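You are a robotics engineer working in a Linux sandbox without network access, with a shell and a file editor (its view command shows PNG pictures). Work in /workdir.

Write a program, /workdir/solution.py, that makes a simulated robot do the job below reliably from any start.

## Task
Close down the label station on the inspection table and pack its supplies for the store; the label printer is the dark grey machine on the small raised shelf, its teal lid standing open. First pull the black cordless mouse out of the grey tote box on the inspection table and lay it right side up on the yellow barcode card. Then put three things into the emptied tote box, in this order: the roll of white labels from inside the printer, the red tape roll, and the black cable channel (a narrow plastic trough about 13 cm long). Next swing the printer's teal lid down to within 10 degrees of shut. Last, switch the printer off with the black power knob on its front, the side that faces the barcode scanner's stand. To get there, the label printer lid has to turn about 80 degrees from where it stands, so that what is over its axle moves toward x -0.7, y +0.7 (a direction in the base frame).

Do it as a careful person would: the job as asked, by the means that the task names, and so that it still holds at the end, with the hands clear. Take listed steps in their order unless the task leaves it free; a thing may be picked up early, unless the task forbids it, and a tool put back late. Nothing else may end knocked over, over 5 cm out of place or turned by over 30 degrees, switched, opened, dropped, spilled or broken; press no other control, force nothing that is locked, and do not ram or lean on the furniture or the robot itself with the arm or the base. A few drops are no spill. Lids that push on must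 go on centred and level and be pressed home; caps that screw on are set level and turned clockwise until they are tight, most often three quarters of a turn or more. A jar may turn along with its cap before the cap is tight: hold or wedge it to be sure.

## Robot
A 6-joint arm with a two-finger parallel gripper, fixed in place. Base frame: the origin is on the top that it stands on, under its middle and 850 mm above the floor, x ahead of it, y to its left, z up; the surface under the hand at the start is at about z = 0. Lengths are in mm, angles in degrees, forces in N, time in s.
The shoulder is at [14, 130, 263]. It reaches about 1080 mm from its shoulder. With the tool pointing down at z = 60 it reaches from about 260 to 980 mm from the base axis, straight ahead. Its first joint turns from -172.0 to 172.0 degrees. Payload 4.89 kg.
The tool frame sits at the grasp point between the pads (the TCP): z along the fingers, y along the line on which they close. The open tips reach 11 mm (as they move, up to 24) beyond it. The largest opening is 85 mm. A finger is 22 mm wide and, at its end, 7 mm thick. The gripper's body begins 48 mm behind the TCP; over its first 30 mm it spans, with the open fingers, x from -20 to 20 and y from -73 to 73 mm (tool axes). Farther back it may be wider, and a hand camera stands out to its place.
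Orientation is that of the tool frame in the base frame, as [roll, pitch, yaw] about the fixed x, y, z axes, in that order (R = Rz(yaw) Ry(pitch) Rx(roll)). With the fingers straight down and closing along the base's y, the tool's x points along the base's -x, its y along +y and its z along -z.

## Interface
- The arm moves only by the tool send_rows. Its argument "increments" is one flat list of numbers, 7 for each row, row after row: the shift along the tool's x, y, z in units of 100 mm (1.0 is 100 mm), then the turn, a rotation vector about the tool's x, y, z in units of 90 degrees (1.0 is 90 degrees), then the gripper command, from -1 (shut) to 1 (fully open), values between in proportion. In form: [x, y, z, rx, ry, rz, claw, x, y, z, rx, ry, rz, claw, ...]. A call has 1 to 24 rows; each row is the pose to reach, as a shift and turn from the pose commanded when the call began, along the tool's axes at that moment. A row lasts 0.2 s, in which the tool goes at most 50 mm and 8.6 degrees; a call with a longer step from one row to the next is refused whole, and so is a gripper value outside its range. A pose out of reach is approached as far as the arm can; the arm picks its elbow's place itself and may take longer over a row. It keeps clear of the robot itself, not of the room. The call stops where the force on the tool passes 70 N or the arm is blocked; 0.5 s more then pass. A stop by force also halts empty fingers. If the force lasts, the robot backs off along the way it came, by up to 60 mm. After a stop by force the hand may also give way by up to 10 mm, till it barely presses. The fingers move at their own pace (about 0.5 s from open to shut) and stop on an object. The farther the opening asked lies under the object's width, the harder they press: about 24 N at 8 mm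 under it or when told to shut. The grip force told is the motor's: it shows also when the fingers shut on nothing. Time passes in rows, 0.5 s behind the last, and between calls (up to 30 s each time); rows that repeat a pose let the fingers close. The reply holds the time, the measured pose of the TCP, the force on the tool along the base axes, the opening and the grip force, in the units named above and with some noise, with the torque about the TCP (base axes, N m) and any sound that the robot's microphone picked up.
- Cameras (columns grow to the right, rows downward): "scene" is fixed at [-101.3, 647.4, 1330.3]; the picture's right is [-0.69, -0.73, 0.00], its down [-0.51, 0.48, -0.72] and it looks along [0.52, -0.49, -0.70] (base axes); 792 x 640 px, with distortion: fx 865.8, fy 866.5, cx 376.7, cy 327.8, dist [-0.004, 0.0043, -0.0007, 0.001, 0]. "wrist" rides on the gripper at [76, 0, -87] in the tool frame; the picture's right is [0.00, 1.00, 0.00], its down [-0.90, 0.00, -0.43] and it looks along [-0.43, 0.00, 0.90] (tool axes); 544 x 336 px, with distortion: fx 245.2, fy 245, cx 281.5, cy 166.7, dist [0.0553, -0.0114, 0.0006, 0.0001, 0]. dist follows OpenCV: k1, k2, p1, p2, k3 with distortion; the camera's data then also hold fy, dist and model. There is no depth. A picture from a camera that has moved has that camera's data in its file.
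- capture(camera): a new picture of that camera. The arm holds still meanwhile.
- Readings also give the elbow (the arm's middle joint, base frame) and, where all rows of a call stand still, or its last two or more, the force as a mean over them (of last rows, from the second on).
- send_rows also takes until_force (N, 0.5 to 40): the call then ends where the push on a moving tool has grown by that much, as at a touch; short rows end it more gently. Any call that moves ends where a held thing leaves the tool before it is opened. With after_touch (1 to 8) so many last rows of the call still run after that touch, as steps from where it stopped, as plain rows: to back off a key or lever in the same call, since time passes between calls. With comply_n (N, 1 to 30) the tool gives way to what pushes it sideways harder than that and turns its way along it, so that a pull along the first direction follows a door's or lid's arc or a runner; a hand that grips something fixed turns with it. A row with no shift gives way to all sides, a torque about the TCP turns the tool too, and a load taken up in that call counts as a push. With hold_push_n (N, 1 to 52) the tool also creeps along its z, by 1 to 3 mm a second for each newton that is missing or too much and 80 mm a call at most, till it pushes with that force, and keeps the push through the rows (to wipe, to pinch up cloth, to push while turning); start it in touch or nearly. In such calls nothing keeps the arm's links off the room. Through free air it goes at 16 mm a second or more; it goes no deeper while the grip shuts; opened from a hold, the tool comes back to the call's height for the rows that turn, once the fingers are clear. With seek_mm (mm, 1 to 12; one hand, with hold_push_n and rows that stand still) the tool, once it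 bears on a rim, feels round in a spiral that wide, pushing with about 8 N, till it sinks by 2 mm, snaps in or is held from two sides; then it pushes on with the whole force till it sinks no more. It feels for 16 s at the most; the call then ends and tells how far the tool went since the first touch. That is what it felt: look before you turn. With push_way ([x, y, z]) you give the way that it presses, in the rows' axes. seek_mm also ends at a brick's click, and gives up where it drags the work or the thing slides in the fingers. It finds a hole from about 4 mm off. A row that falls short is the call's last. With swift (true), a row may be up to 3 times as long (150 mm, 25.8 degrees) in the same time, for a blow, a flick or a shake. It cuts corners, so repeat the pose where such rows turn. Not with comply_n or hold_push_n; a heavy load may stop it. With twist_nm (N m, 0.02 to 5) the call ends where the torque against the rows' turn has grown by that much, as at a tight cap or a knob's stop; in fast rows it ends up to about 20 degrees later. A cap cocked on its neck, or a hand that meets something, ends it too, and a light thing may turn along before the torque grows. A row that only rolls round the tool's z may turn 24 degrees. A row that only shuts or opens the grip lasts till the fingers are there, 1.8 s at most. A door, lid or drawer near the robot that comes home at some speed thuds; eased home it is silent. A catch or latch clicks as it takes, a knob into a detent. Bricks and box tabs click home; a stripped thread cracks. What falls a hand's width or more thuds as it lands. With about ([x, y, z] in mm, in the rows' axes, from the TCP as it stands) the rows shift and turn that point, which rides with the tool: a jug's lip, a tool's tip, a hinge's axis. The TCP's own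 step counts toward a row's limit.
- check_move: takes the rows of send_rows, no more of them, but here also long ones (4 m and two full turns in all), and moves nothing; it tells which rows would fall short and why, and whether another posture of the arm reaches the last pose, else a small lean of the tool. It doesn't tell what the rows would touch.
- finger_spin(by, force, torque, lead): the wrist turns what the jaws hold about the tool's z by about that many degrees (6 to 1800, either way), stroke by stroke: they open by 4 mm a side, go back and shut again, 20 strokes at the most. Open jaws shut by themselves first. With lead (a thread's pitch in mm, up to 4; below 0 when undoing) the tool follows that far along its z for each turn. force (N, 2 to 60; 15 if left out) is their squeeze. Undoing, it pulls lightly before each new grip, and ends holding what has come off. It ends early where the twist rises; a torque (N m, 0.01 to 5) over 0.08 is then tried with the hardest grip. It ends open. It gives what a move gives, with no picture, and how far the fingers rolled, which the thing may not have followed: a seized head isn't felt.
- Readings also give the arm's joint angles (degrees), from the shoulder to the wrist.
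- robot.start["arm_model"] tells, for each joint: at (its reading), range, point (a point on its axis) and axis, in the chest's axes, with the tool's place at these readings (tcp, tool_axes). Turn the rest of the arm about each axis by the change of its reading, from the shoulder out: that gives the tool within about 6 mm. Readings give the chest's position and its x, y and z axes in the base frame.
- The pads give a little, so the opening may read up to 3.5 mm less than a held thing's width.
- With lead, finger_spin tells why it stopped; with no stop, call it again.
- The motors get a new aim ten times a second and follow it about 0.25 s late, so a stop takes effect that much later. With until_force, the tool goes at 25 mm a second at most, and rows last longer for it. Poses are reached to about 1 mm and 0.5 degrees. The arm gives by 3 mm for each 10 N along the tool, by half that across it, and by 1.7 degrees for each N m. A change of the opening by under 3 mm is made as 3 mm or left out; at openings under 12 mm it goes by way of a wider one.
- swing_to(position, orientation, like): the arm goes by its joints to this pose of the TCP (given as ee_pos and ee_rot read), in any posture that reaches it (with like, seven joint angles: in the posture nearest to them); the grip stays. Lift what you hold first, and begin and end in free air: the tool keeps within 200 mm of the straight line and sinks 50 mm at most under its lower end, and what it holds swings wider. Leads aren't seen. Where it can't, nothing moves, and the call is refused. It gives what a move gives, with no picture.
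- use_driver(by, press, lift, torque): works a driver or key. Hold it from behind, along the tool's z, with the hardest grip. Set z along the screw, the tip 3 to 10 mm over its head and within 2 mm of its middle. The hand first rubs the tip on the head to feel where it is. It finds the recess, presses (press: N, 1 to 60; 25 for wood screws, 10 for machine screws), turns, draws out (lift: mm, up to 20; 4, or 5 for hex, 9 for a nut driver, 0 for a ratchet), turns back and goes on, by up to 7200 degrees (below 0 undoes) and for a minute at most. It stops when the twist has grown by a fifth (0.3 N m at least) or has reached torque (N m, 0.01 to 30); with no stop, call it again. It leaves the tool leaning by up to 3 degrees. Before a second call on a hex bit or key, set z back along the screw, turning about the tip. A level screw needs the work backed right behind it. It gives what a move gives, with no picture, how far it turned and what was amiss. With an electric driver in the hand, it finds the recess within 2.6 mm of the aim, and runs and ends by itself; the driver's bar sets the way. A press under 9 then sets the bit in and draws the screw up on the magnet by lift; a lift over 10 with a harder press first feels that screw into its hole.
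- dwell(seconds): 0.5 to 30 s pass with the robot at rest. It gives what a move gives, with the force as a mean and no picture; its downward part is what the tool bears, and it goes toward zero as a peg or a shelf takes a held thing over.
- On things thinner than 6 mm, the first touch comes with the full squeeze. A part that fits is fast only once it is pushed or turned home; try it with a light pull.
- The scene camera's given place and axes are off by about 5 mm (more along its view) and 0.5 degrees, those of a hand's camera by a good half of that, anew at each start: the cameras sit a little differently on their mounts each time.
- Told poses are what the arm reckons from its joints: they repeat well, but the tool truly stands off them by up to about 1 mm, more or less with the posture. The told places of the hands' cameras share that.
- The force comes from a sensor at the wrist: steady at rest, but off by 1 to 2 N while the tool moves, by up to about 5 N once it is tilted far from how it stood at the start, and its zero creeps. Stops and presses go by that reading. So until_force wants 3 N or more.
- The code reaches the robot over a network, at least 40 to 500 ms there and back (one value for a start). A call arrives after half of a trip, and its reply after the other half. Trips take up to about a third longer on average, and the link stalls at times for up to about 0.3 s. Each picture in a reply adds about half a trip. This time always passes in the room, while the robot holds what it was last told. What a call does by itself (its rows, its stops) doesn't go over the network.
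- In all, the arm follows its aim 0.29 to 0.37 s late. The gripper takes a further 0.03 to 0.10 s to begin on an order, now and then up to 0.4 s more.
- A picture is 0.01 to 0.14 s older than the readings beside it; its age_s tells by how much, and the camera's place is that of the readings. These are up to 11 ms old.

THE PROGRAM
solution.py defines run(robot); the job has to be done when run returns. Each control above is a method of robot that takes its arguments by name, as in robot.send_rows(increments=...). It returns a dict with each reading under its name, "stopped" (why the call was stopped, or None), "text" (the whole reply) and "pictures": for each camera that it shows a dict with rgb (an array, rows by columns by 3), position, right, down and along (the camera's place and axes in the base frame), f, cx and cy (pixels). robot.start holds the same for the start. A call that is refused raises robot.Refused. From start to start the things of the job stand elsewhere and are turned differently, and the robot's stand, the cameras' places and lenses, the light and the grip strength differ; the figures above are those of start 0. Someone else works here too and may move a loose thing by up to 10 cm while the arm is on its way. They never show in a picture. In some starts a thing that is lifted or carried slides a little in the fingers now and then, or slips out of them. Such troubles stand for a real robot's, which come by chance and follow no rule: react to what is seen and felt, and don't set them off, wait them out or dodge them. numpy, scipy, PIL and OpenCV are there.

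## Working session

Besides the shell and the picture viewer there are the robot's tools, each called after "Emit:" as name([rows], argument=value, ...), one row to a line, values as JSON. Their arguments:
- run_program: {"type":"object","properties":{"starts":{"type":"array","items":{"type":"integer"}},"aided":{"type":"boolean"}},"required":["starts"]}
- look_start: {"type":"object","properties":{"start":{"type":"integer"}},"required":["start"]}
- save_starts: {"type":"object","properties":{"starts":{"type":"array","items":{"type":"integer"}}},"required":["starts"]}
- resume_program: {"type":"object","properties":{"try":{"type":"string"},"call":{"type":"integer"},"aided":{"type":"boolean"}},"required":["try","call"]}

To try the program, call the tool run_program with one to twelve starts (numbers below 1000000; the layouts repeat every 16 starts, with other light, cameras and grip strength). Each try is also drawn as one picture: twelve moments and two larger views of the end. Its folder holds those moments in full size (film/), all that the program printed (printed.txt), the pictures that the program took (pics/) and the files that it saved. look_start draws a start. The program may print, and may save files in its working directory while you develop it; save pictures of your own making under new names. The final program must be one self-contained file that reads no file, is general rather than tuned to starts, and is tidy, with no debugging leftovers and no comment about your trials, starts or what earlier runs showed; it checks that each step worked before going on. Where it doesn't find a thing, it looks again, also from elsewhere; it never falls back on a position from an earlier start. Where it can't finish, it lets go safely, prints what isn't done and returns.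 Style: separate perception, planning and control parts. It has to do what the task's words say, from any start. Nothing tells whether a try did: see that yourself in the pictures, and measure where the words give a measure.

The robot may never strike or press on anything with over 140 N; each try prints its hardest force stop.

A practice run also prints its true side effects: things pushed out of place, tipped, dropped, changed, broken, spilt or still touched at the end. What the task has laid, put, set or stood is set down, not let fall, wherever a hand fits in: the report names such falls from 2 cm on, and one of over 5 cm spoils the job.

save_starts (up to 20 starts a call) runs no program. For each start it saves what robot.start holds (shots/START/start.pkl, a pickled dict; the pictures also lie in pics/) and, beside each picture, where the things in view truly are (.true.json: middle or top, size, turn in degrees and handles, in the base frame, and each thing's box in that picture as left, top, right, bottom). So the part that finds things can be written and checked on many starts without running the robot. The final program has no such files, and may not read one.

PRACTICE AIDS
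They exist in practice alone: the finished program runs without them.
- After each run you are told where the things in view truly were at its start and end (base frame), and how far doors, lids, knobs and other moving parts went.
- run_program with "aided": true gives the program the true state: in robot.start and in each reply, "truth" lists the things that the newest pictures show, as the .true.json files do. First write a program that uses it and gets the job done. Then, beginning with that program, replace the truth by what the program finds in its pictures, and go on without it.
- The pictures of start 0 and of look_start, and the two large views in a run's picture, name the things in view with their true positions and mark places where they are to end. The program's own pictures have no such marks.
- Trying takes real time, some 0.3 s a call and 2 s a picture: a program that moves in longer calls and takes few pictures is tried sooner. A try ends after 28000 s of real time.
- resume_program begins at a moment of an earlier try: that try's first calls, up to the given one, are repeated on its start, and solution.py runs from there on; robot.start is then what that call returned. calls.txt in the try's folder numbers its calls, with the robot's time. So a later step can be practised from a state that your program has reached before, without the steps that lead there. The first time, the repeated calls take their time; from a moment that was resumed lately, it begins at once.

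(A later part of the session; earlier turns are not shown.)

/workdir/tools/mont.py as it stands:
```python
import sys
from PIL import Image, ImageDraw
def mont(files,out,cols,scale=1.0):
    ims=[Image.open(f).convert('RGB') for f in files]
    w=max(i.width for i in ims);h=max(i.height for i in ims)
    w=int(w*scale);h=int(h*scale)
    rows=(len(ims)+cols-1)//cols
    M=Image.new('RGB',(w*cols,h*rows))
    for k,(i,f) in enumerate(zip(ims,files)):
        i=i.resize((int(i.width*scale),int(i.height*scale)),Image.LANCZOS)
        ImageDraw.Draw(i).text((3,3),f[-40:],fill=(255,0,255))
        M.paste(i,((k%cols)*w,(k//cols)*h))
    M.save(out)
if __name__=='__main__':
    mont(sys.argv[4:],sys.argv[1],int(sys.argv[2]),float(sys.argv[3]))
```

```bash
cd /workdir; cat parts/d_plan.py parts/e_arm.py
```

```text
# ======================================================================================
# Planning: the station's shape, views, grips, and the moves at the printer
# ======================================================================================

def station_blocks(printer):
    """The fixed furniture, in the frame of the printer that is part of it."""
    monitor = [((-205, 47, 502), (-181, 600, 818)), ((-185, 120, 540), (-145, 460, 770))]
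    gantry = [((-153, 162, 0), (-107, 208, 1300)), ((-153, -1500, 897), (-107, 208, 1300))]
    shelf = [((-227, -177, 179), (84, 167, 201)), ((-145, -160, 155), (65, 167, 180))]
    machine = [((-151, -138, 200), (79, 138, 291)), ((-151, -138, 280), (-79, 138, 381), 12),
               ((-165, -106, 299), (-150, -74, 331))]
    parts_bin = [((-30, -30, 0), (195, 150, 130))]
    clamp = [((-262, -525, 0), (-216, -478, 23)), ((-272, -521, 0), (-206, -492, 5)),
             ((-259, -474, 0), (-221, -455, 60)), ((-225, -474, 0), (-200, -455, 36))]
    scanner = [block(printer @ upright((-452, 50, 0), -125), (-70, -42, 105), (64, 42, 278)),
               block(printer, (-485, 10, 0), (-375, 120, 20))]
    return [block(printer, *box) for box in monitor + gantry + shelf + machine + parts_bin + clamp] + scanner


def lid_blocks(printer, angle, handle=True):
    boxes = [((-6, -141, -5), (154, 141, 3)), ((147, -141, -107), (154, 141, 3)),
             ((-3, -141, -107), (154, -133, 3)), ((-3, 133, -107), (154, 141, 3))]
    return [block(printer @ lid_frame(angle), *box) for box in boxes + [((150, -54, -29), (199, 54, -14))] * handle]


def tote_blocks(tote):
    walls = [((-151, -101, 0), (151, -88, 100)), ((-151, 88, 0), (151, 101, 100)),
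             ((-151, -101, 0), (-138, 101, 100)), ((138, -101, 0), (151, 101, 100))]
    return [block(tote, *wall) for wall in walls]


TOTE_FLOOR, TOTE_INSIDE = 4.0, np.array([138.0, 88.0])
TABLE_MIDDLE, TABLE_HALF = np.array([-90.0, -400.0, 0.0]), np.array([540.0, 580.0])
SURVEY_SPOTS = [(150, -230, 0), (-60, -500, 0), (-20, -220, 0), (290, -130, 0), (220, -480, 0), (-260, -600, 0),
                (0, -760, 0), (-330, -90, 0), (-480, -280, 0), (-90, -60, 0), (280, -760, 0)]
PANEL_EYES = [((-400, -230, 450), 50), ((-340, -30, 390), 20), ((-290, -220, 320), 20), ((-320, -80, 340), 20),
              ((-380, -130, 420), 20), ((-330, -270, 400), 20)]
LID_EYES = [(-30, -410, 500), (-120, -380, 560), (40, -400, 420)]
KNOB_EYES = [(-320, -70, 290), (-330, -110, 320), (-300, -40, 310)]
EYE_SHIFTS = [(0, 0, 0), (0, -30, 0), (0, 0, 30), (-30, 0, 0), (-25, -50, 40)]
NO_CLUTTER = np.zeros((0, 3))

# A thing that is handled: its size, its width between the fingers, the places along it where it can be taken, how
# high over its foot the finger tips then are, and how far it stands out beyond the edges of its look.
Thing = namedtuple("Thing", "name look size width offsets tip_height margin", defaults=(None,) * 5)
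MOUSE = Thing("mouse", MOUSE_FLAT, (110, 60, 34), 60, (0, -12, 12), 4, 1.5)
ROLL = Thing("label roll", ROLL_LYING, (77, 60, 77), 60, (0,), None, 3)
TAPE = Thing("red tape roll", TAPE_FLAT, (68, 68, 19), 68, (0,), 3, 1)
CHANNEL = Thing("cable channel", CHANNEL_FLAT, (130, 39, 24), 26, (-21, 21), 3, 6)
TOTE = Thing("tote box", TOTE_OPEN, (300, 200, 100))
CARD = Thing("barcode card", CARD_FLAT, (100, 65, 1))

Grip = namedtuple("Grip", "tool tilt cost")
Landing = namedtuple("Landing", "cost index tool hover")
DOWN = np.diag([-1.0, 1.0, -1.0])
HOVER = 135.0
ROLL_BEYOND_TCP = 32.0


def thing_block(thing, where, grown=0.0):
    half = np.array(thing.size) / 2 + grown
    return block(where @ pose(thing.size[2] / 2 * EZ), -half, half, min(thing.size) / 5)


def outline_points(thing, where):
    return place(where, np.c_[rectangle(*thing.size[:2], min(thing.size[:2]) / 5), np.full(8, thing.size[2])])


def load_balls(thing, grip):
    points = thing.look.edges.thinned(48).point
    return np.c_[place(inverse(grip.tool), points), np.full(len(points), thing.margin)]


def opening_for(thing):
    return min(85, max(thing.width + 22, thing.size[1] + 10))


def release_opening(thing):
    return thing.width + 12


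def grips(thing):
    """Tool poses in the thing's frame, with the fingers closing level across it."""
    found = []
    for yaw in range(0, 360, 180 if thing.look.period else 15):
        for tilt in (0, 10, -10, 20, -20, 32, -32, 45, -45, 58, -58):
            rotation = turn(EZ, yaw) @ turn(EY, tilt) @ DOWN
            z = rotation[:, 2]
            for offset in thing.offsets:
                if thing is ROLL:
                    tcp = thing.size[2] / 2 * EZ - ROLL_BEYOND_TCP * z
                else:
                    tip = offset * EX + (thing.tip_height + 11 * np.hypot(*z[:2])) * EZ + 8 * z * (1, 1, 0)
                    tcp = tip - tip_reach(thing.width) * z
                found.append(Grip(pose(tcp, rotation), tilt, 0.12 * abs(tilt) + 0.25 * abs(offset)))
    return found


def places_on_card(card):
    """Poses for the mouse with their costs: the nearer to the card's middle and line, the better."""
    spots = [(x, y, yaw) for x in range(-28, 29, 7) for y in range(-20, 21, 5) for yaw in range(0, 360, 15)]
    poses = np.array([card @ upright((x, y, 1), yaw) for x, y, yaw in spots])
    return poses, np.array([0.02 * x * x + 0.04 * y * y + 8 * abs(np.sin(np.radians(yaw))) for x, y, yaw in spots])


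def places_in_tote(tote, thing):
    """Poses on the tote's floor with their costs. The roll and the tape keep to the ends, to leave room."""
    wanted = {ROLL.name: 92, TAPE.name: -85}.get(thing.name, -5)
    yaws = range(0, 360, 90 if thing is ROLL else 30)
    spots = [(x, y, yaw) for x in range(-102, 103, 6) for y in range(-50, 51, 10) for yaw in yaws]
    poses = np.array([tote @ upright((x, y, TOTE_FLOOR), yaw) for x, y, yaw in spots])
    return poses, np.array([0.12 * abs(x - wanted) + 0.02 * abs(y) for x, y, _ in spots])


def places_on_table(middle):
    spots = [(x, y, yaw) for x in range(-100, 101, 25) for y in range(-100, 101, 25) for yaw in range(0, 360, 45)]
    return np.array([upright(middle + (x, y, 0), yaw) for x, y, yaw in spots]), np.zeros(len(spots))


def tightness(clearance):
    return np.where(clearance < 1.5, np.inf, np.maximum(15 - clearance, 0) ** 2 / 10)


def landings(planner, tools, costs, clutter, reference):
    """Yields the tool poses that can be reached from above, about the cheapest first, each with its hover pose."""
    tips = tools[:, None, :3, 3] + planner.tips[:, :3] @ tools[:, :3, :3].transpose(0, 2, 1)
    room = np.min([(block_distance(tips, b) - planner.tips[:, 3]).min(axis=1) for b in planner.blocks], axis=0)
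    q = planner.kin.solve(tools)
    costs = costs + 0.01 * joint_distance(q, reference)
    if len(clutter):
        apart = spatial.cKDTree(clutter[:, :2]).query(tips[..., :2], distance_upper_bound=30)[0] - planner.tips[:, 3]
        costs = costs + np.clip(12 - np.where(tips[..., 2] < 28, apart, 30).min(axis=1), 0, 12) ** 2 / 8
    kept = np.flatnonzero((room > 1.5) & ~np.isnan(q[:, 0]))
    kept = kept[np.argsort(costs[kept] + tightness(room[kept]))[:900]]
    bounds = costs[kept] + tightness(planner.clearance(q[kept], landing=True))
    ready = []
    for bound, k in sorted(zip(bounds, kept))[:120]:
        ready.sort(key=lambda landing: -landing.cost)
        while ready and ready[-1].cost <= bound:
            yield ready.pop()
        if np.isinf(bound):
            break
        tool = tools[k]
        ways = [(shifted(tool, HOVER * EZ), 0.0)] * int(tool[2, 2] < -0.93) + [(backed(tool, HOVER), 1.0)]
        options = [(extra + tightness(planner.path_clearance([tool] + line(tool, hover, 8), landing=True)), hover)
                   for hover, extra in ways if planner.path_clearance([hover]) > 5]
        cost, hover = min(options, key=lambda option: option[0], default=(np.inf, None))
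        if np.isfinite(cost):
            ready.append(Landing(costs[k] + cost, k, tool, hover))
    yield from sorted(ready, key=lambda landing: landing.cost)


def camera_poses(eye, target, aims, rolls=range(0, 360, 20)):
    """Camera poses at one place that have the target the given angles above the picture's middle."""
    level = tool_pose(eye, target - eye, np.array([0.8, 0.6, 0.01]))
    return [level @ pose((0, 0, 0), turn(EZ, roll) @ turn(EX, -aim)) for roll in rolls for aim in aims]


def eyes_over(target, distance):
    """Places to look down on a point from, each with a cost."""
    ways = [(0, 0)] + [(lean, bearing) for lean in (18, 36, 54) for bearing in range(0, 360, 45)]
    return [(target + distance * turn(EZ, bearing) @ turn(EY, lean) @ EZ, 0.2 * lean) for lean, bearing in ways]


def ranked_views(planner, hand_camera, screens, eyes, points, reference, margin):
    """Tool poses from which the hand camera sees most of the points, the best first."""
    tools, costs, open_rays = [], [], []
    for eye, cost in eyes:
        free = distance_to_blocks(eye, unit(points - eye), screens) > np.linalg.norm(points - eye, axis=1) - 8
        for camera in camera_poses(eye, points.mean(axis=0), (4, 14, 24)):
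            tools.append(camera @ inverse(hand_camera.pose))
            costs.append(cost)
            open_rays.append(free)
    tools = np.array(tools)
    local = (points - tools[:, None, :3, 3]) @ tools[:, :3, :3]
    seen = (hand_camera.shows(local) & np.array(open_rays)).mean(axis=1)
    border = np.abs(2 * hand_camera.project(local) / hand_camera.size - 1).max(axis=(1, 2))
    q = planner.kin.solve(tools)
    clearance = planner.clearance(q)
    costs = (np.array(costs) + 60 * (1 - seen) + 6 * np.minimum(border, 1) + 0.03 * joint_distance(q, reference)
             + 0.3 * np.maximum(margin + 15 - clearance, 0))
    return [tools[k] for k in np.argsort(costs) if clearance[k] >= margin and seen[k] > 0.3]


def leaning(position, pitch, lean):
    """In the printer's frame: the tool pitched forward from straight down, its camera on top, and leant sideways."""
    return tool_pose(position, turn(EY, -pitch) @ -EZ, -EY) @ pose((0, 0, 0), turn(EX, lean))


def way_to_cradle(printer):
    """From outside the printer, between its head and its open lid, to the grip on the roll."""
    stations = [((-200, -90, 480), 60, 40), ((-85, -20, 470), 52, 40), ((-58, 0, 409), 62, 4),
                ((-28, 0, 378), 47, 2), ((-14, 0, 353), 26, 5)]
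    return [printer @ leaning(*station) for station in stations]


LID_HANDLE = np.array([191.5, 0, -21.4])
LID_PULLED = 25


def handle_grip(printer, angle, lean):
    """The tool with its fingers on either side of the lid's handle bar."""
    pointing = turn(EY, -np.interp(angle, (25, 40, 60, 85), (60, 52, 42, 32))) @ -EZ
    square = tool_pose(place(lid_frame(angle), LID_HANDLE), pointing, np.cross(EY, pointing))
    return printer @ backed(square @ pose((0, 0, 0), turn(EY, -lean)), 10)


def lid_push(printer, angle, yaw):
    """The shut finger tips on top of the lid."""
    touch = place(lid_frame(angle), (125, 70, 0))
    return printer @ backed(tool_pose(touch, (0.3, 0.15, -1), turn(EZ, yaw) @ EY), tip_reach(0))


def knob_grip(printer, angle, tilt):
    """The fingers on the knob's blade, tilted in the blade's plane so that the hand passes over the shelf."""
    blade = knob_pointer(angle)
    pointing = np.cos(np.radians(tilt)) * EX - np.sin(np.radians(tilt)) * blade
    upper_corner = 23.5 * pointing + 11 * np.cross(pointing, np.cross(blade, EX))
    return printer @ tool_pose(KNOB + 2 * blade - upper_corner, pointing, np.cross(blade, EX))


# ======================================================================================
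# Control: rows, travel, the fingers and the cameras
# ======================================================================================

class Failure(Exception):
    """A step can't be finished."""


class Slipped(Exception):
    """The held thing has left the fingers."""


class Arm:
    """Sends tool poses to the robot, takes its pictures and keeps its last reading."""

    ROWS_PER_CALL = 24
    LONGEST_ROW = (45.0, 8.0)

    def __init__(self, robot):
        self.robot, self.reading = robot, robot.start
        self.kin = Kinematics(robot.start)
        self.opening = float(min(self.gap, 85))
        self.lens = robot.start["pictures"]["wrist"]
        self.told_mount = inverse(self.tool) @ Camera.told_pose(self.lens)
        self.mount_error = np.eye(4)

    @property
    def tool(self):
        return pose(self.reading["ee_pos"], Rotation.from_euler("xyz", self.reading["ee_rot"], degrees=True).as_matrix())

    @property
    def joints(self):
        return np.delete(self.reading["joint angles"], 2)

    @property
    def gap(self):
        return self.reading["finger_gap"]

    def _send(self, poses, **guards):
        here, rows = inverse(self.tool), []
        for step in (here @ t for t in poses):
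            twist = Rotation.from_matrix(step[:3, :3]).as_rotvec(degrees=True)
            rows += [*step[:3, 3] / 100, *twist / 90, self.opening / 42.5 - 1]
        self.reading = self.robot.send_rows(increments=[float(value) for value in rows], **guards)
        return not self.reading["stopped"]

    def follow(self, poses, step=25.0, step_turn=5.0, **guards):
        """Moves through the poses in rows of at most step and step_turn; False if the robot stopped on the way."""
        rows = polyline([self.tool, *poses], step, step_turn) + [poses[-1]]
        while rows:
            rows = line(self.tool, rows[0], *self.LONGEST_ROW) + rows[1:]
            if not self._send(rows[:self.ROWS_PER_CALL], **guards):
                return False
            rows = rows[self.ROWS_PER_CALL:]
        return True

    def follow_joints(self, route, pace):
        """Moves along closely spaced joint angles, at a share of the longest rows."""
        step, step_turn = pace * np.array(self.LONGEST_ROW)
        poses, kept = self.kin.forward(route), [self.tool]
        for this, following in zip(poses, poses[1:]):
            distance, angle = separation(kept[-1], following)
            if distance > step or angle > step_turn:
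                kept.append(this)
        return self.follow(kept[1:] + [poses[-1]] * 2, *self.LONGEST_ROW)

    def set_opening(self, opening):
        if opening != self.opening:
            self.opening = float(opening)
            self._send([self.tool] * 3)

    def hand_camera(self):
        """The hand's camera in the tool's frame."""
        return Camera(self.lens, self.told_mount @ self.mount_error, self._hand_balls())

    def picture(self, camera, data=None):
        data = data or self.robot.capture(camera=camera)["pictures"][camera]
        balls = moved_balls(self.tool, self._hand_balls())
        if camera == "wrist":
            return Picture(data, Camera.told_pose(data) @ self.mount_error, balls)
        centres, radii = self.kin.arm_balls(self.joints)
        return Picture(data, Camera.told_pose(data), np.vstack([balls, np.c_[centres[0], radii]]))

    def _hand_balls(self):
        return np.vstack([body_balls(self.gap), finger_balls(self.gap)])
```

```bash
cd /workdir; cat parts/f_task.py
```

```text
# ======================================================================================
# The job
# ======================================================================================

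class Station:
    """What is known of the station, and the robot's ways of moving about in it and looking at it."""

    def __init__(self, robot):
        self.arm = Arm(robot)
        self.printer, self.lid = None, LID_OPEN
        self.panel_pictures = []
        self.seen, self.hints = {}, {}
        self.load = None

    # ---- what is in the way

    def blocks(self, without=None):
        blocks = station_blocks(self.printer) + lid_blocks(self.printer, self.lid)
        if TOTE.name in self.seen and without is not TOTE:
            blocks += tote_blocks(self.seen[TOTE.name])
        return blocks + [thing_block(thing, self.seen[thing.name]) for thing in (MOUSE, ROLL, TAPE, CHANNEL)
                         if thing.name in self.seen and thing is not without]

    def load_blocks(self, tool):
        return [thing_block(self.load[0], tool @ inverse(self.load[1].tool), 6)] if self.load else []

    def screens(self, without=None):
        return self.blocks(without) + [ROBOT_MAST, ROBOT_STAND] + self.load_blocks(self.arm.tool)

    def planner(self):
        return Planner(self.arm.kin, self.blocks(), self.arm.gap, *([load_balls(*self.load)] if self.load else []))

    def in_tote(self, point):
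        tote = self.seen.get(TOTE.name)
        return tote is not None and bool(np.all(np.abs(place(inverse(tote), point)[:2]) < TOTE_INSIDE))

    # ---- moving

    def check_load(self):
        if self.load and self.arm.gap < self.load[0].width / 2:
            thing, self.load = self.load[0], None
            self.hints[thing.name] = self.level_at(self.arm.tool[:3, 3] * (1, 1, 0))
            self.arm.set_opening(release_opening(thing))
            raise Slipped(thing.name)

    def move(self, poses, *steps, **guards):
        arrived = self.arm.follow(poses, *steps, **guards)
        self.check_load()
        return arrived

    def travel(self, goal):
        """Takes the tool to a pose by a free way; False if there is none."""
        for _ in range(3):
            route = self.planner().route(self.arm.joints, self.arm.kin.solve(goal)[0])
            if route is None:
                return False
            arrived = self.arm.follow_joints(route, 0.6 if self.load else 0.9)
            self.check_load()
            if arrived:
                return True
        raise Failure("the arm keeps being stopped on its way")

    # ---- looking

    def look(self, eyes, points, without=None, margin=15, unlike=()):
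        """A picture of the points from the best of the places, turned unlike the given pictures; or None."""
        camera = self.arm.hand_camera().screened(self.load_blocks(np.eye(4)))
        views = ranked_views(self.planner(), camera, self.blocks(without), eyes, points, self.arm.joints, margin)
        views.sort(key=lambda tool: any(tool[:3, 1] @ picture.pose[:3, 0] > 0.4 for picture in unlike))
        return self.arm.picture("wrist") if any(self.travel(tool) for tool in views[:6]) else None

    def look_down(self, thing, where, distance):
        return self.look(eyes_over(where[:3, 3], distance), outline_points(thing, where), thing)

    def find_printer(self):
        picture = self.arm.picture("scene", self.arm.robot.start["pictures"]["scene"])
        home = self.arm.joints
        for swing in (-25, 20, -50, None):
            printer, sureness = find_printer(picture)
            if sureness < 0.5:
                printer, sureness = find_printer(self.arm.picture("wrist"))
            if sureness >= 0.5:
                self.printer = printer
                return
            if swing is not None:
                aside = home + (swing, -10, -5, 0, 0, 0)
                self.arm.follow(self.arm.kin.forward(np.linspace(self.arm.joints, aside, 12)), until_force=15)
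                picture = self.arm.picture("scene")
        raise Failure("the printer was not found")

    def measure_printer(self):
        """Fits the printer's place, and the hand camera's on its mount, to its panel seen from several sides."""
        for eye, margin in PANEL_EYES:
            eyes = [(place(self.printer, np.add(eye, shift)), 0.05 * np.linalg.norm(shift)) for shift in EYE_SHIFTS]
            points = place(self.printer, PANEL.thinned(16).point)
            picture = self.look(eyes, points, margin=margin, unlike=self.panel_pictures[-2:])
            if picture and not self.panel_pictures:
                printer, sureness = find_printer(picture)
                self.printer = printer if sureness > 0.5 else self.printer
            if picture:
                self.refit_printer(picture)
            if len(self.panel_pictures) == 4:
                break
        if sum(support(match_edges(p, PANEL, "light", self.printer, 4)) > 0.7 for p in self.panel_pictures) < 2:
            raise Failure("the printer's panel could not be measured")

    def refit_printer(self, picture):
        self.panel_pictures.append(picture.screened([]))
        spread = (2.5, 0.3) if len(self.panel_pictures) > 1 else None
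        (self.printer,), change = adjust(self.panel_pictures, [(PANEL, "light")], [self.printer], (12, 8, 5, 3, 2, 2), spread)
        self.arm.mount_error = self.arm.mount_error @ change

    def sightings(self, picture, thing, near=None, within=170):
        """Where a picture shows a thing, all over the table or near a point, the likeliest first."""
        middle = self.printer @ pose(TABLE_MIDDLE) if near is None else upright(near * (1, 1, 0), yaw_of(self.printer))
        found = search(picture.screened(self.screens(thing)), thing.look, middle, TABLE_HALF if near is None else (within,) * 2)
        return [sighting(picture, s.look, shifted(s.pose, TOTE_FLOOR * EZ), (4, 2))
                if thing is not TOTE and self.in_tote(s.pose[:3, 3]) else s for s in found]

    def notice(self, picture, thing, near=None):
        """Notes a thing's place if the picture shows it beyond doubt, or else as a hint if it may be there."""
        found = self.sightings(picture, thing, near)
        for s in found:
            if is_sure(s, picture):
                self.seen[thing.name] = self.headed_as_before(thing, s.pose)
                self.hints.pop(thing.name, None)
                return True
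        for s in found[:1]:
            if s.quality > s.look.sure - 0.1 and s.share > 0.2:
                self.hints[thing.name] = s.pose
        return False

    def headed_as_before(self, thing, where):
        """Of the poses that a thing's symmetry allows, the one nearest to its last heading."""
        before = yaw_of(self.seen.get(thing.name, self.printer))
        return upright(where[:3, 3], before + (wrap(yaw_of(where) - before, thing.look.period) if thing.look.period else 0))

    def locate(self, thing):
        """Looks for a thing where it was, where the scene camera suggests, and then all over the table."""
        looked = []
        for where in self.places_to_look(thing):
            while where is not None and all(np.linalg.norm(where[:2, 3] - spot[:2]) > 40 for spot in looked):
                looked.append(where[:3, 3])
                picture = self.look_down(thing, where, 420 if thing is TOTE else 330)
                if picture and self.notice(picture, thing):
                    self.notice_others(picture, thing)
                    return picture
                where = self.take_hint(thing)
        raise Failure(f"the {thing.name} was not found")

    def places_to_look(self, thing):
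        yield self.seen.get(thing.name)
        yield self.take_hint(thing)
        for s in self.sightings(self.arm.picture("scene"), thing)[:2]:
            if s.quality > s.look.sure - 0.2 and s.share > 0.3:
                yield s.pose
        for spot in SURVEY_SPOTS:
            yield self.printer @ pose(spot)

    def take_hint(self, thing):
        return self.hints.pop(thing.name, None)

    def notice_others(self, picture, wanted):
        for thing in (CARD, TAPE, CHANNEL):
            if thing is not wanted and thing.name not in self.seen and not (self.load and self.load[0] is thing):
                self.notice(picture, thing)

    def level_at(self, point):
        return upright(point, yaw_of(self.printer))

    def still_there(self, picture, thing):
        """False if the picture speaks against a thing being where it was seen."""
        where = self.seen[thing.name]
        s = sighting(picture.screened(self.screens(thing)), thing.look, where, (5, 3))
        distance, angle = separation(s.pose, where)
        return s.share < 0.15 or (s.quality > 0.45 and distance < 7 and angle < 5)

    def clutter(self, picture, thing):
        """What lies on the table round a thing, other than itself."""
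        where = self.seen[thing.name]
        if self.in_tote(where[:3, 3]):
            return NO_CLUTTER
        points = find_clutter(picture.screened(self.screens(thing)), where[:3, 3])
        return points[distance_to_blocks(picture.eye, unit(points - picture.eye), [thing_block(thing, where, 4)]) == np.inf]


class Handling:
    """Picks things up and sets them down."""

    ATTEMPTS = 6

    def __init__(self, station):
        self.station, self.arm = station, station.arm

    def landings_for(self, thing, grip, places, clutter):
        planner = Planner(self.arm.kin, self.station.blocks(thing), release_opening(thing), load_balls(thing, grip))
        poses, costs = places
        return landings(planner, poses @ grip.tool, costs, clutter, self.arm.joints)

    def plan_pick(self, thing, places, clutter):
        """The grip that is best both for taking the thing and for setting it down, and its landing."""
        options = grips(thing)
        planner = Planner(self.arm.kin, self.station.blocks(thing), opening_for(thing))
        tools = self.station.seen[thing.name] @ np.array([grip.tool for grip in options])
        best, least, later = None, np.inf, {}
        for landing in landings(planner, tools, np.array([grip.cost for grip in options]), clutter, self.arm.joints):
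            if landing.cost + min(later.values(), default=0) > least + 3:
                break
            grip = options[landing.index]
            kind = landing.index if thing.look.period else grip.tilt
            if kind not in later:
                later[kind] = next((option.cost for option in self.landings_for(thing, grip, *places)), 500.0)
            if landing.cost + later[kind] < least:
                best, least = (grip, landing), landing.cost + later[kind]
        if best is None:
            raise Failure(f"the hand has no room to take the {thing.name}")
        return best

    def pick(self, thing, places):
        """Takes a thing from where it rests; False if it was not there or the grip missed."""
        station = self.station
        self.arm.set_opening(opening_for(thing))
        grip, landing = self.plan_pick(thing, places, NO_CLUTTER)
        for _ in range(4):
            if not station.travel(landing.hover):
                raise Failure(f"there is no free way to the {thing.name}")
            picture = self.arm.picture("wrist")
            moved_tote = not station.still_there(picture, TOTE)
            if moved_tote:
                station.locate(TOTE)
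            if moved_tote or not station.notice(picture, thing, station.seen[thing.name][:3, 3]):
                return False
            grip, landing = self.plan_pick(thing, places, station.clutter(picture, thing))
            distance, angle = separation(self.arm.tool, landing.hover)
            if distance < 15 and angle < 8:
                break
        if not station.travel(landing.hover):
            return False
        if station.move([landing.tool], 6, until_force=8) and self.close_on(thing, grip):
            station.move([shifted(landing.tool, 4 * EZ), partway(landing.tool, landing.hover, 0.25)], 5)
            station.move([landing.hover], 15)
            return True
        self.arm.set_opening(opening_for(thing))
        station.move([landing.hover], 10)
        return False

    def close_on(self, thing, grip):
        self.arm.set_opening(0)
        if not thing.width - 7 < self.arm.gap < thing.size[1] + 6:
            return False
        self.station.load = thing, grip
        self.station.seen.pop(thing.name, None)
        return True

    def take_roll_from_printer(self):
        """False if the roll is not in its cradle."""
        station = self.station
        self.arm.set_opening(opening_for(ROLL))
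        outside, entry, window, *descent = way_to_cradle(station.printer)
        if not (station.travel(outside) and station.move([entry, window], 12, 4)):
            raise Failure("the way into the printer is blocked")
        roll = sighting(self.arm.picture("wrist"), ROLL.look, station.printer @ CRADLE)
        if roll.quality < 0.4:
            station.move([entry, outside], 15, 4)
            return False
        aside = np.clip(place(inverse(station.printer), roll.pose[:3, 3])[1], -4, 4) * station.printer[:3, 1]
        over, on = (shifted(t, aside) for t in descent)
        try:
            if not (station.move([over, on], 5, 3, until_force=10) and self.close_on(ROLL, grips(ROLL)[0])):
                self.arm.set_opening(opening_for(ROLL))
            station.move([over], 5, 3)
            station.move([window, entry, outside], 12, 3.5)
        except Slipped:
            way_out = [over, window, entry, outside]
            nearest = int(np.argmin([separation(self.arm.tool, t)[0] for t in way_out]))
            station.move(way_out[nearest:], 12, 3.5)
            raise
        return True

    def set_down(self, places, clutter, target=None):
        """Lowers the load till it rests, and lets go; False if the target has moved or something is in the way."""
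        station, (thing, grip) = self.station, self.station.load
        choices = [g for g in grips(thing) if abs(g.tilt) <= 20] if thing is ROLL else [grip]
        options = [(landing.cost + g.cost, landing, g) for g in choices
                   for landing in islice(self.landings_for(thing, g, places, clutter), 3)]
        options.sort(key=lambda option: option[0])
        _, landing, grip = next((option for option in options if station.travel(option[1].hover)), (None,) * 3)
        if landing is None:
            raise Failure(f"there is no room to set the {thing.name} down")
        if target and not station.still_there(self.arm.picture("wrist"), target):
            return False
        low = shifted(landing.tool, 14 * EZ)
        if station.move([low], 6, until_force=8):
            station.move([shifted(landing.tool, -28 * EZ)], 2, until_force=5)
        if self.arm.tool[2, 3] - landing.tool[2, 3] > 22:
            station.move([landing.hover], 10)
            return False
        station.load = None
        self.arm.set_opening(max(release_opening(thing), min(self.arm.gap + 10, 85)))
        station.seen[thing.name] = landing.tool @ inverse(grip.tool)
        station.move([low, partway(landing.tool, landing.hover, 0.3)], 6)
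        station.move([landing.hover], 20)
        return True

    def bring(self, thing, target, places, is_placed):
        """Moves a thing onto or into a target, and looks that it is there."""
        station, in_printer = self.station, thing is ROLL
        for _ in range(self.ATTEMPTS):
            try:
                if in_printer:
                    in_printer = self.take_roll_from_printer()
                elif thing.name not in station.seen or not self.pick(thing, (places(), NO_CLUTTER)):
                    station.locate(thing)
                    self.pick(thing, (places(), NO_CLUTTER))
                if station.load:
                    in_printer = False
                    self.deliver(target, places)
                    if is_placed():
                        return
            except Slipped:
                pass
        raise Failure(f"the {thing.name} could not be brought to the {target.name}")

    def deliver(self, target, places):
        for _ in range(4):
            picture = self.station.locate(target)
            clutter = self.station.clutter(picture, target) if target is CARD else NO_CLUTTER
            if self.set_down(places(), clutter, target):
                return
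        raise Failure(f"the {self.station.load[0].name} could not be set down")

    def put_aside(self):
        """Sets whatever is held down on the table nearby."""
        station = self.station
        for spot in SURVEY_SPOTS[:3]:
            middle = place(station.printer, spot)
            picture = station.look_down(CARD, station.level_at(middle), 330)
            clutter = find_clutter(picture.screened(station.screens()), middle, 200) if picture else NO_CLUTTER
            if self.set_down(places_on_table(middle), clutter):
                return


class Job:
    """The steps of closing down the label station."""

    def __init__(self, robot):
        self.station = Station(robot)
        self.handling = Handling(self.station)
        self.arm = self.station.arm

    def survey(self):
        station = self.station
        station.find_printer()
        scene = self.arm.picture("scene", self.arm.robot.start["pictures"]["scene"])
        for thing in (TOTE, CARD, TAPE, CHANNEL):
            station.notice(scene, thing)
        station.measure_printer()
        station.notice(station.locate(TOTE), MOUSE, station.seen[TOTE.name][:3, 3])
        station.locate(CARD)

    def lay_mouse_on_card(self):
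        self.handling.bring(MOUSE, CARD, lambda: places_on_card(self.station.seen[CARD.name]), self.mouse_is_on_card)

    def mouse_is_on_card(self):
        station = self.station
        picture = station.locate(MOUSE)
        station.notice(picture, CARD, station.seen[CARD.name][:3, 3])
        offset = place(inverse(station.seen[CARD.name]), station.seen[MOUSE.name][:3, 3])
        return abs(offset[0]) < 35 and abs(offset[1]) < 25

    def pack(self, thing):
        places = lambda: places_in_tote(self.station.seen[TOTE.name], thing)
        self.handling.bring(thing, TOTE, places, lambda: self.is_packed(thing))

    def is_packed(self, thing):
        picture = self.station.locate(TOTE)
        if not self.station.notice(picture, thing, self.station.seen[TOTE.name][:3, 3]):
            self.station.locate(thing)
        return self.station.in_tote(self.station.seen[thing.name][:3, 3])

    def measure_lid(self):
        station = self.station
        points = place(station.printer @ lid_frame(station.lid), [(x, 145, z) for x in (0, 151) for z in (0, -105)])
        for eye in LID_EYES:
            eyes = [(place(station.printer, np.add(eye, shift)), 0.05 * np.linalg.norm(shift)) for shift in EYE_SHIFTS]
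            picture = station.look(eyes, points)
            angle, sureness = find_lid_angle(picture, station.printer) if picture else (None, 0)
            if sureness > 0.5:
                station.lid = angle
                return angle
        raise Failure("the lid was not seen")

    def shut_lid(self):
        for _ in range(6):
            angle = self.measure_lid()
            if angle <= 4:
                return
            if angle > LID_PULLED + 12:
                self.pull_lid(angle)
            else:
                self.push_lid(angle)
        raise Failure("the lid did not shut")

    def pull_lid(self, angle):
        """Swings the lid most of the way down by its handle, which lies loosely between the fingers."""
        station, printer = self.station, self.station.printer
        arc = np.linspace(angle, LID_PULLED, 2 + int((angle - LID_PULLED) / 2))

        def clearance(lean):
            return min(Planner(self.arm.kin, station_blocks(printer) + lid_blocks(printer, a, False), 40).path_clearance(
                [handle_grip(printer, a, lean)]) for a in arc[::3])

        lean = max((25, 32, 18, 40), key=lambda lean: min(clearance(lean), 8))
        self.arm.set_opening(40)
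        first = handle_grip(printer, angle, lean)
        if not station.travel(backed(first, 60)):
            raise Failure("there is no free way to the lid's handle")
        if station.move([first], 6, until_force=8):
            self.arm.set_opening(20)
            station.move([handle_grip(printer, a, lean) for a in arc], 10, 3, until_force=25)
            station.lid = min(arc, key=lambda a: separation(self.arm.tool, handle_grip(printer, a, lean))[0])
            self.arm.set_opening(32)
        station.move([backed(self.arm.tool, 60)], 10)

    def push_lid(self, angle):
        """Eases the lid home with the finger tips on its top."""
        station, printer = self.station, self.station.printer
        self.arm.set_opening(0)
        arc = np.linspace(angle + 4, -4, 23)
        planner = Planner(self.arm.kin, station_blocks(printer), 0)
        yaw = max((0, 45, -45, 180), key=lambda yaw: min(planner.path_clearance([lid_push(printer, a, yaw) for a in arc]), 25))
        if not station.travel(shifted(lid_push(printer, arc[0], yaw), 25 * EZ)):
            raise Failure("there is no free way to the top of the lid")
        station.move([lid_push(printer, a, yaw) for a in arc], 6, until_force=15)
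        station.lid = max(0, min(arc, key=lambda a: separation(self.arm.tool, lid_push(printer, a, yaw))[0]))
        station.move([shifted(self.arm.tool, 60 * EZ)], 10)

    def read_panel(self):
        """The knob's angle, and whether the lamp is lit."""
        station = self.station
        points = place(station.printer, np.array([KNOB - 20 * EX + d for d in (30 * EY, -30 * EY)] + [LAMP - 10 * EX]))
        for eye in KNOB_EYES:
            eyes = [(place(station.printer, np.add(eye, shift)), 0.1 * np.linalg.norm(shift)) for shift in EYE_SHIFTS]
            picture = station.look(eyes, points)
            if picture:
                (angle, sureness), lit = find_knob_angle(picture, station.printer), lamp_is_lit(picture, station.printer)
                if sureness > 0.15 and lit is not None:
                    return angle, lit
        raise Failure("the power knob was not seen")

    def switch_off(self):
        angle = KNOB_ON
        for _ in range(3):
            self.turn_knob(angle)
            angle, lit = self.read_panel()
            if not lit and angle < KNOB_OFF + 20:
                return
        raise Failure("the printer did not switch off")

    def turn_knob(self, angle):
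        station = self.station
        self.arm.set_opening(28)
        arc = np.linspace(angle, KNOB_OFF, 2 + int((angle - KNOB_OFF) / 4))
        planner = Planner(self.arm.kin, station.blocks(), 28)
        tilt = max((38, 42, 34, 46), key=lambda tilt: min(
            planner.path_clearance([backed(knob_grip(station.printer, a, tilt), 6) for a in arc]), 6))
        if not station.travel(backed(knob_grip(station.printer, angle, tilt), 60)):
            raise Failure("there is no free way to the power knob")
        station.refit_printer(self.arm.picture("wrist"))
        if station.move([knob_grip(station.printer, angle, tilt)], 4, until_force=6):
            self.arm.set_opening(0)
            if 3 < self.arm.gap < 14:
                station.move([knob_grip(station.printer, a, tilt) for a in arc], 10, 4.5, until_force=25)
            self.arm.set_opening(25)
        station.move([backed(self.arm.tool, 60)], 8)

    def withdraw(self):
        """Lets go of anything held and takes the hand well clear."""
        station = self.station
        if station.load:
            self.handling.put_aside()
        if TOTE.name in station.seen:
            station.look_down(TOTE, station.seen[TOTE.name], 450)


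def run(robot):
    job = Job(robot)
    steps = [("find the things", job.survey),
             ("lay the mouse on the card", job.lay_mouse_on_card),
             ("put the label roll into the tote", lambda: job.pack(ROLL)),
             ("put the red tape into the tote", lambda: job.pack(TAPE)),
             ("put the cable channel into the tote", lambda: job.pack(CHANNEL)),
             ("shut the printer's lid", job.shut_lid),
             ("switch the printer off", job.switch_off)]
    try:
        while steps:
            steps[0][1]()
            steps.pop(0)
        print("The label station is closed down.")
    except (Failure, robot.Refused) as trouble:
        print(f"Stopped, as {trouble}. Not done: {'; '.join(name for name, _ in steps)}.")
    try:
        job.withdraw()
    except (Failure, Slipped, robot.Refused) as trouble:
        print(f"The hand could not be withdrawn: {trouble}.")
```

```bash
cd /workdir; cat tools/dry.py tools/devlog.py tools/lib.py tools/pics.py; ls runs/006_start32 runs/006_start32/pics | head -80
```

```text
import sys,time;sys.path.insert(0,'/workdir/tools')
import lib
from lib import *
G=lib.__dict__
class Fake:
    class Refused(Exception): pass
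    def __init__(s,n,move=None):
        s.start=dev.load_start(n);s.kin=Kinematics(s.start);s.r=dict(s.start);s.S=Sof(n);s.n=0;s.t=0
        s.at={MOUSE.name:tpose(n,'cordless mouse'),CARD.name:tpose(n,'route card'),TAPE.name:tpose(n,'tape roll'),CHANNEL.name:tpose(n,'cable channel'),TOTE.name:s.S@pose((-260,-285,0)),ROLL.name:s.S@CRADLE}
        if move: move(s)
        s.T=pose(s.r['ee_pos'],Rotation.from_euler('xyz',s.r['ee_rot'],degrees=True).as_matrix());s.held=None;s.lid=85;s.knob=45;s.out=[];s.least={}
    def send_rows(s,increments,until_force=None):
        T0=s.T;R=np.reshape(increments,(-1,7));s.n+=1;s.t+=.2*len(R)+.8;stop=None;st=s.job.station;Q=[]
        for r in R:
            T=T0@pose(r[:3]*100,Rotation.from_rotvec(r[3:6]*np.pi/2).as_matrix());d,a=separation(s.T,T);assert d<50 and a<8.6,(d,a)
            if s.held and until_force==5 and T[2,3]<s.rest: stop='touch';break
            if until_force==15 and s.r['finger_gap']==0 and place(inverse(s.S),T[:3,3])[2]<416: stop='touch';s.lid=0;break
            s.T=T;q=s.kin.solve(T)[0]
            if np.isnan(q).any(): s.out.append('UNREACH');continue
            Q.append(q)
        g=(R[-1,6]+1)*42.5;p=place(inverse(s.S),s.T[:3,3])
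        if g<1 and not s.held:
            near=[t for t in(MOUSE,ROLL,TAPE,CHANNEL) if np.linalg.norm(s.at[t.name][:3,3]+t.size[2]/2*EZ-s.T[:3,3])<45]
            if near: s.held=near[0]
        if g>1 and s.held: s.at[s.held.name]=None;s.pending=s.held;s.held=None
        if s.held: g=s.held.width
        elif g<1 and np.linalg.norm(p-KNOB)<45: g=8.5;s.knob=-45
        if 19<g<21: s.lid=25
        s.r=dict(s.r,ee_pos=s.T[:3,3],ee_rot=Rotation.from_matrix(s.T[:3,:3]).as_euler('xyz',degrees=True),finger_gap=g,stopped=stop)
        if Q:
            s.r['joint angles']=np.insert(Q[-1],2,0)
            if st.printer is not None:
                c=Planner(s.kin,station_blocks(s.S)+tote_blocks(s.at[TOTE.name])+(lid_blocks(s.S,85) if s.step in('survey','mouse','roll','tape','channel') else []),g).clearance(np.array(Q),True).min();s.least[s.step]=min(s.least.get(s.step,99),round(c))
        return s.r
    def capture(s,camera):
        s.n+=1;d=dict(s.start['pictures'][camera])
        if camera=='wrist': C=s.T@s.job.arm.told_mount;d.update(position=C[:3,3],right=C[:3,0],down=C[:3,1],along=C[:3,2])
        return dict(s.r,pictures={camera:d})
def dry(n,move=None,verbose=True):
    F=Fake(n,move);job=F.job=Job(F);st=job.station
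    G['find_printer']=lambda p:(F.S,1);G['find_lid_angle']=lambda p,S:(F.lid,1);G['find_knob_angle']=lambda p,S:(F.knob,1);G['lamp_is_lit']=lambda p,S:F.knob>0
    G['support']=lambda m:1;G['find_clutter']=lambda *a:NO_CLUTTER
    st.refit_printer=lambda p:st.panel_pictures.append(p) if F.step=='survey' else None
    def sight(p,look,T,*a):
        P,_,act=(v[0] for v in look.edges.seen_from(p.eye,T[None]));return Sighting(T,look,1,(p.shows(P)&act).sum()/act.sum())
    G['sighting']=sight
    def sightings(p,th,near=None):
        if F.at[th.name] is None: F.at[th.name]=st.seen[th.name]
        return [sight(p.screened(st.screens(th)),th.look,F.at[th.name])]
    st.sightings=sightings
    H=job.handling;pp=H.plan_pick;lf=H.landings_for;mv=st.move
    def plan(th,*a):
        r=pp(th,*a);F.pick=f'{th.name[:5]} t{r[0].tilt} c{r[1].cost:.0f}';return r
    H.plan_pick=plan
    def move(poses,*a,**k):
        if k.get('until_force')==5:
            F.rest=poses[0][2,3]+27;T=shifted(poses[0],28*EZ);tg=F.at[CARD.name if F.held is MOUSE else TOTE.name]
            e=inverse(tg)@T@inverse(st.load[1].tool);c=Planner(F.kin,st.blocks(),release_opening(F.held),load_balls(*st.load) if F.held is not ROLL else np.zeros((0,4))).path_clearance([T],True)
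            F.out.append(f"{F.pick if F.held is not ROLL else 'roll'}>({e[0,3]:.0f},{e[1,3]:.0f},{yaw_of(e):.0f})c{c:.0f}")
        return mv(poses,*a,**k)
    st.move=move;t0=time.time()
    try:
        for F.step,f in(('survey',job.survey),('mouse',job.lay_mouse_on_card),('roll',lambda:job.pack(ROLL)),('tape',lambda:job.pack(TAPE)),('channel',lambda:job.pack(CHANNEL)),('lid',job.shut_lid),('knob',job.switch_off),('end',job.withdraw)): f()
    except Failure as e: F.out.append(f'FAIL {F.step} {e}')
    print(n,' | '.join(F.out),list(F.least.values()),F.n,round(F.t),f'{time.time()-t0:.0f}s',flush=True)
if __name__=='__main__':
    for n in sys.argv[1:]: dry(int(n))


# ---- development logging
import time as _time, traceback as _tb
_L = {"f": None, "n": 0}
def _log(*a):
    print(*a, file=_L["f"], flush=True)
def _fmt(T):
    st = _L.get("st")
    if T is None: return "None"
    if st is not None and st.printer is not None: T = inverse(st.printer) @ T
    return f"({T[0,3]:.1f},{T[1,3]:.1f},{T[2,3]:.1f}|{yaw_of(T):.0f},t{np.degrees(np.arccos(min(1,abs(T[2,2])))):.0f})"
def _wrap(cls, name, show):
    f = getattr(cls, name) if cls else globals()[name]
    def g(*a, **k):
        t0 = _time.process_time(); r = f(*a, **k)
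        m = show(r, *a, **k)
        if m: _log(f"[{_L['n']}] {name} {m} {_time.process_time()-t0:.1f}s")
        return r
    setattr(cls, name, g) if cls else globals().__setitem__(name, g)
def _send_show(r, s, poses, **g):
    _L["n"] += 1; d = s.reading
    return f"t={d['t']:.0f} n={len(poses)} {g or ''} {_fmt(s.tool)} err={separation(s.tool,poses[-1])[0]:.1f} F={d['contact_force']} gap={d['finger_gap']} {(d['stopped'] or '')[:150]} {d['text'][d['text'].find('heard'):][:40] if 'heard' in d['text'] else ''}"
def _pic_show(r, s, camera, data=None):
    if data is None: _L["n"] += 1
    return camera + " eye " + _fmt(r.pose)
_wrap(Arm, "_send", _send_show); _wrap(Arm, "picture", _pic_show)
_wrap(Station, "sightings", lambda r, s, p, th, *a: th.name + " " + " ".join(f"{_fmt(x.pose)}{x.quality:.2f}/{x.share:.1f}" for x in r[:3]))
_wrap(Station, "still_there", lambda r, s, p, th: f"{th.name} {r} q={(lambda x: (round(x.quality,2), round(x.share,2), np.round(separation(x.pose,s.seen[th.name]),1)))(sighting(p,th.look,s.seen[th.name],(5,3)))}")
_wrap(Station, "refit_printer", lambda r, s, p: f"base {s.printer[:2,3].round(2).tolist()} {yaw_of(s.printer):.2f} mount {s.arm.mount_error[:3,3].round(1)} {Rotation.from_matrix(s.arm.mount_error[:3,:3]).as_rotvec(degrees=True).round(2)}")
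_wrap(Station, "clutter", lambda r, *a: f"{len(r)}")
_wrap(Station, "travel", lambda r, s, g: "" if r else "NO ROUTE " + _fmt(g))
_wrap(Handling, "plan_pick", lambda r, s, th, *a: f"{th.name} tilt {r[0].tilt} cost {r[1].cost:.1f} {_fmt(r[1].tool)}")
_wrap(Handling, "set_down", lambda r, *a: f"{r}")
for _n in ("find_lid_angle", "find_knob_angle", "lamp_is_lit"): _wrap(None, _n, lambda r, *a: f"{r}")
_wrap(None, "find_printer", lambda r, *a: f"{_fmt(r[0])} {r[1]:.2f}")
_wrap(None, "sighting", lambda r, p, look, *a: f"roll {_fmt(r.pose)} {r.quality:.2f}/{r.share:.1f}" if r.pose[2,3] > 200 else "")
_init = Station.__init__
def _i(s, robot): _L["st"] = s; _init(s, robot)
Station.__init__ = _i
_run = run
def run(robot):
    _L["f"] = open("log.txt", "w"); t0 = _time.time()
    try: _run(robot)
    except Exception: _log(_tb.format_exc()); print(_tb.format_exc()[-1500:])
    print("calls", _L["n"], "wall", round(_time.time() - t0), "cpu", round(_time.process_time()))
import sys,glob,json,os;sys.path.insert(0,'/workdir/tools')
import dev,numpy as np,cv2
for f in sorted(glob.glob('/workdir/parts/[a-z]_*.py')): exec(compile(open(f).read(),f,'exec'),globals())
def Sof(s):
    R,o=dev.station(s);return pose(o,R)
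def tool_of(d):
    # tool pose from told wrist camera
    R=Rotation.from_matrix(np.column_stack([d['right'],d['down'],d['along']])).as_matrix()
    a=np.radians(25.5);C=pose((76,0,-87),np.column_stack([EY,[-np.cos(a),0,-np.sin(a)],[-np.sin(a),0,np.cos(a)]]))
    return pose(d['position'],R)@inverse(C)
def wpic(path,gap=85,mount=np.eye(4)):
    d=dev.loadpic(path);b=moved_balls(tool_of(d),np.vstack([body_balls(gap),finger_balls(gap)]));p=Picture(d,Camera.told_pose(d)@mount,b);p.rgb=d['rgb'];p.path=path;return p
def draw(p,items,sc=2,gamma=.6):
    im=cv2.resize((255*(p.rgb/255.)**gamma).astype(np.uint8),None,fx=sc,fy=sc,interpolation=cv2.INTER_CUBIC)
    for edges,colour,T in items:
        m=match_edges(p,edges,colour,T,2)
        for uv,o,s,px in zip(p.project(m.point),m.offset,m.strength,m.pixel):
            cv2.circle(im,tuple((((uv+.5)*sc-.5)*16).astype(int).tolist()),20,(0,255,0) if s>.3 and abs(o)<1.5+1.2*px else (255,0,255),-1,cv2.LINE_AA,4)
    return im
def bundle(model,x0,sx,groups,colour='light',iters=(8,5,3,2,2,2),sm=(2.5,.3),sp=(.5,.05),fixed=None):
    """groups: list of (pictures, true pose); returns x, per group (pose error, mount)"""
    x=np.array(x0,float);n=len(x);G=len(groups);tot=np.zeros(n+9*G);T=[g[1].copy() for g in groups]
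    spread=np.r_[sx,np.tile([sp[0],sp[0],np.radians(sp[1])]+[sm[0]]*3+[np.radians(sm[1])]*3,G)]
    for reach in iters:
        E=model(x);dE=[(model(x+1e-4*np.eye(n)[i]).point-E.point)/1e-4 for i in range(n)];J=[];r=[];W=[];PX=[]
        for g,(ps,_) in enumerate(groups):
            for p in ps:
                pts,ac,act=(v[0] for v in E.seen_from(p.eye,T[g][None]));sh=act&p.shows(pts);m=match_edges(p,E,colour,T[g],reach)
                j=np.zeros((sh.sum(),n+9*G))
                for i in range(n): j[:,i]=np.sum(dE[i][sh]@T[g][:3,:3].T*m.across,axis=1)
                o=n+9*g;j[:,o:o+3]=np.c_[m.across[:,:2],np.cross(m.point-T[g][:3,3],m.across)[:,2]]
                j[:,o+3:o+9]=-np.c_[m.across@p.pose[:3,:3],np.cross(m.point-p.eye,m.across)@p.pose[:3,:3]]
                J.append(j);r.append(m.offset);W.append(m.strength);PX.append(m.pixel)
        J,r,W,PX=map(np.concatenate,(J,r,W,PX));st=np.zeros(len(tot))
        for _ in range(6):
            w=W/PX**2/(1+((r-J@st)/np.maximum(PX,reach/4))**2);H=(J.T*w)@J+np.diag(spread**-2.);st=np.linalg.solve(H,(J.T*w)@r-tot/spread**2)
        tot+=st;x+=st[:n]
        for g,(ps,_) in enumerate(groups):
            s=st[n+9*g:n+9*g+9];T[g]=shifted(swung(T[g][:3,3],EZ,np.degrees(s[2]))@T[g],(s[0],s[1],0));c=pose(s[3:6],Rotation.from_rotvec(s[6:]).as_matrix())
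            for p in ps: p.pose=p.pose@c
    print('median px',np.median(abs(r/PX)).round(2),'x',x.round(1).tolist(),'sd',np.sqrt(np.diag(np.linalg.inv(H))[:n]).round(1).tolist())
    out=tot[n:].reshape(G,9).copy();out[:,[2,6,7,8]]=np.degrees(out[:,[2,6,7,8]]);return x,out,T
np.set_printoptions(suppress=True,linewidth=200,legacy='1.25')
def spic(s,path=None,start=None):
    st=start or dev.load_start(s);d=st['pictures']['scene'];kin=Kinematics(st);q=np.delete(st['joint angles'],2)
    c,r=kin.arm_balls(q);b=moved_balls(kin.forward(q)[0],body_balls(85));p=Picture(d,Camera.told_pose(d),np.vstack([np.c_[c[0],r],b]));p.rgb=d['rgb'];return p
def tpose(s,name):
    S=Sof(s)
    if name=='cable channel' and s%16==0: return S@upright((138,-123,0),-14)
    for c in('scene','wrist'):
        for t in json.load(open(f'/workdir/shots/{s%16}/pics/000_{c}.true.json'))['things']:
            if t['name']==name:
                p=np.array(t.get('centre',t.get('top')),float)
                if name=='tape roll' and np.linalg.norm(place(inverse(S),p)[:2]-(356,-470))<20: continue
                p[2]=4 if name=='cordless mouse' else 0
                return upright(p,t['yaw']+90*(name=='cordless mouse'))
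def err(T,U,period=180):
    e=inverse(U)@T;return f'({e[0,3]:.1f},{e[1,3]:.1f},{wrap(yaw_of(e),period) if period else 0:.1f})'

def picfile(run,n):
    calls=[int(l.split()[0]) for l in open(f'/workdir/runs/{run}/calls.txt') if 'capture' in l and l.split()[0].isdigit()]
    files=[f for f in sorted(glob.glob(f'/workdir/runs/{run}/pics/*.png')) if '/000_' not in f]
    return files[len(files)-len(calls)+calls.index(n)]
def RP(run,n,gap=85,mount=np.eye(4)): return wpic(picfile(run,n),gap,mount)
def mount_of(run):
    import re
    l=[x for x in open(f'/workdir/runs/{run}/log.txt') if 'refit_printer' in x][:4][-1];v=[float(x) for x in re.findall(r'-?\d+\.\d*',l.split('base')[1])]
    return upright((v[0],v[1],0),v[2]),pose(v[3:6],Rotation.from_rotvec(v[6:9],degrees=True).as_matrix())
import sys;sys.path.insert(0,'/workdir/tools')
from lib import picfile
from mont import mont
mont([picfile(sys.argv[1],int(n)) for n in sys.argv[4:]],'/workdir/view/a.png',int(sys.argv[2]),float(sys.argv[3]))
runs/006_start32:
calls.txt
film
film.png
log.txt
pics
printed.txt
solution.py

runs/006_start32/pics:
000_scene.json
000_scene.png
000_wrist.json
000_wrist.png
003_wrist.json
003_wrist.png
005_wrist.json
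005_wrist.png
009_wrist.json
009_wrist.png
012_wrist.json
012_wrist.png
016_wrist.json
016_wrist.png
019_wrist.json
019_wrist.png
021_wrist.json
021_wrist.png
026_wrist.json
026_wrist.png
035_wrist.json
035_wrist.png
039_wrist.json
039_wrist.png
041_wrist.json
041_wrist.png
045_wrist.json
045_wrist.png
048_wrist.json
048_wrist.png
050_wrist.json
050_wrist.png
054_wrist.json
054_wrist.png
057_wrist.json
057_wrist.png
061_wrist.json
061_wrist.png
063_wrist.json
063_wrist.png
066_wrist.json
066_wrist.png
069_wrist.json
069_wrist.png
072_wrist.json
072_wrist.png
076_wrist.json
076_wrist.png
078_wrist.json
078_wrist.png
080_wrist.json
080_wrist.png
084_wrist.json
084_wrist.png
086_wrist.json
086_wrist.png
090_wrist.json
090_wrist.png
092_wrist.json
092_wrist.png
095_wrist.json
095_wrist.png
098_wrist.json
098_wrist.png
101_wrist.json
101_wrist.png
103_wrist.json
103_wrist.png
```

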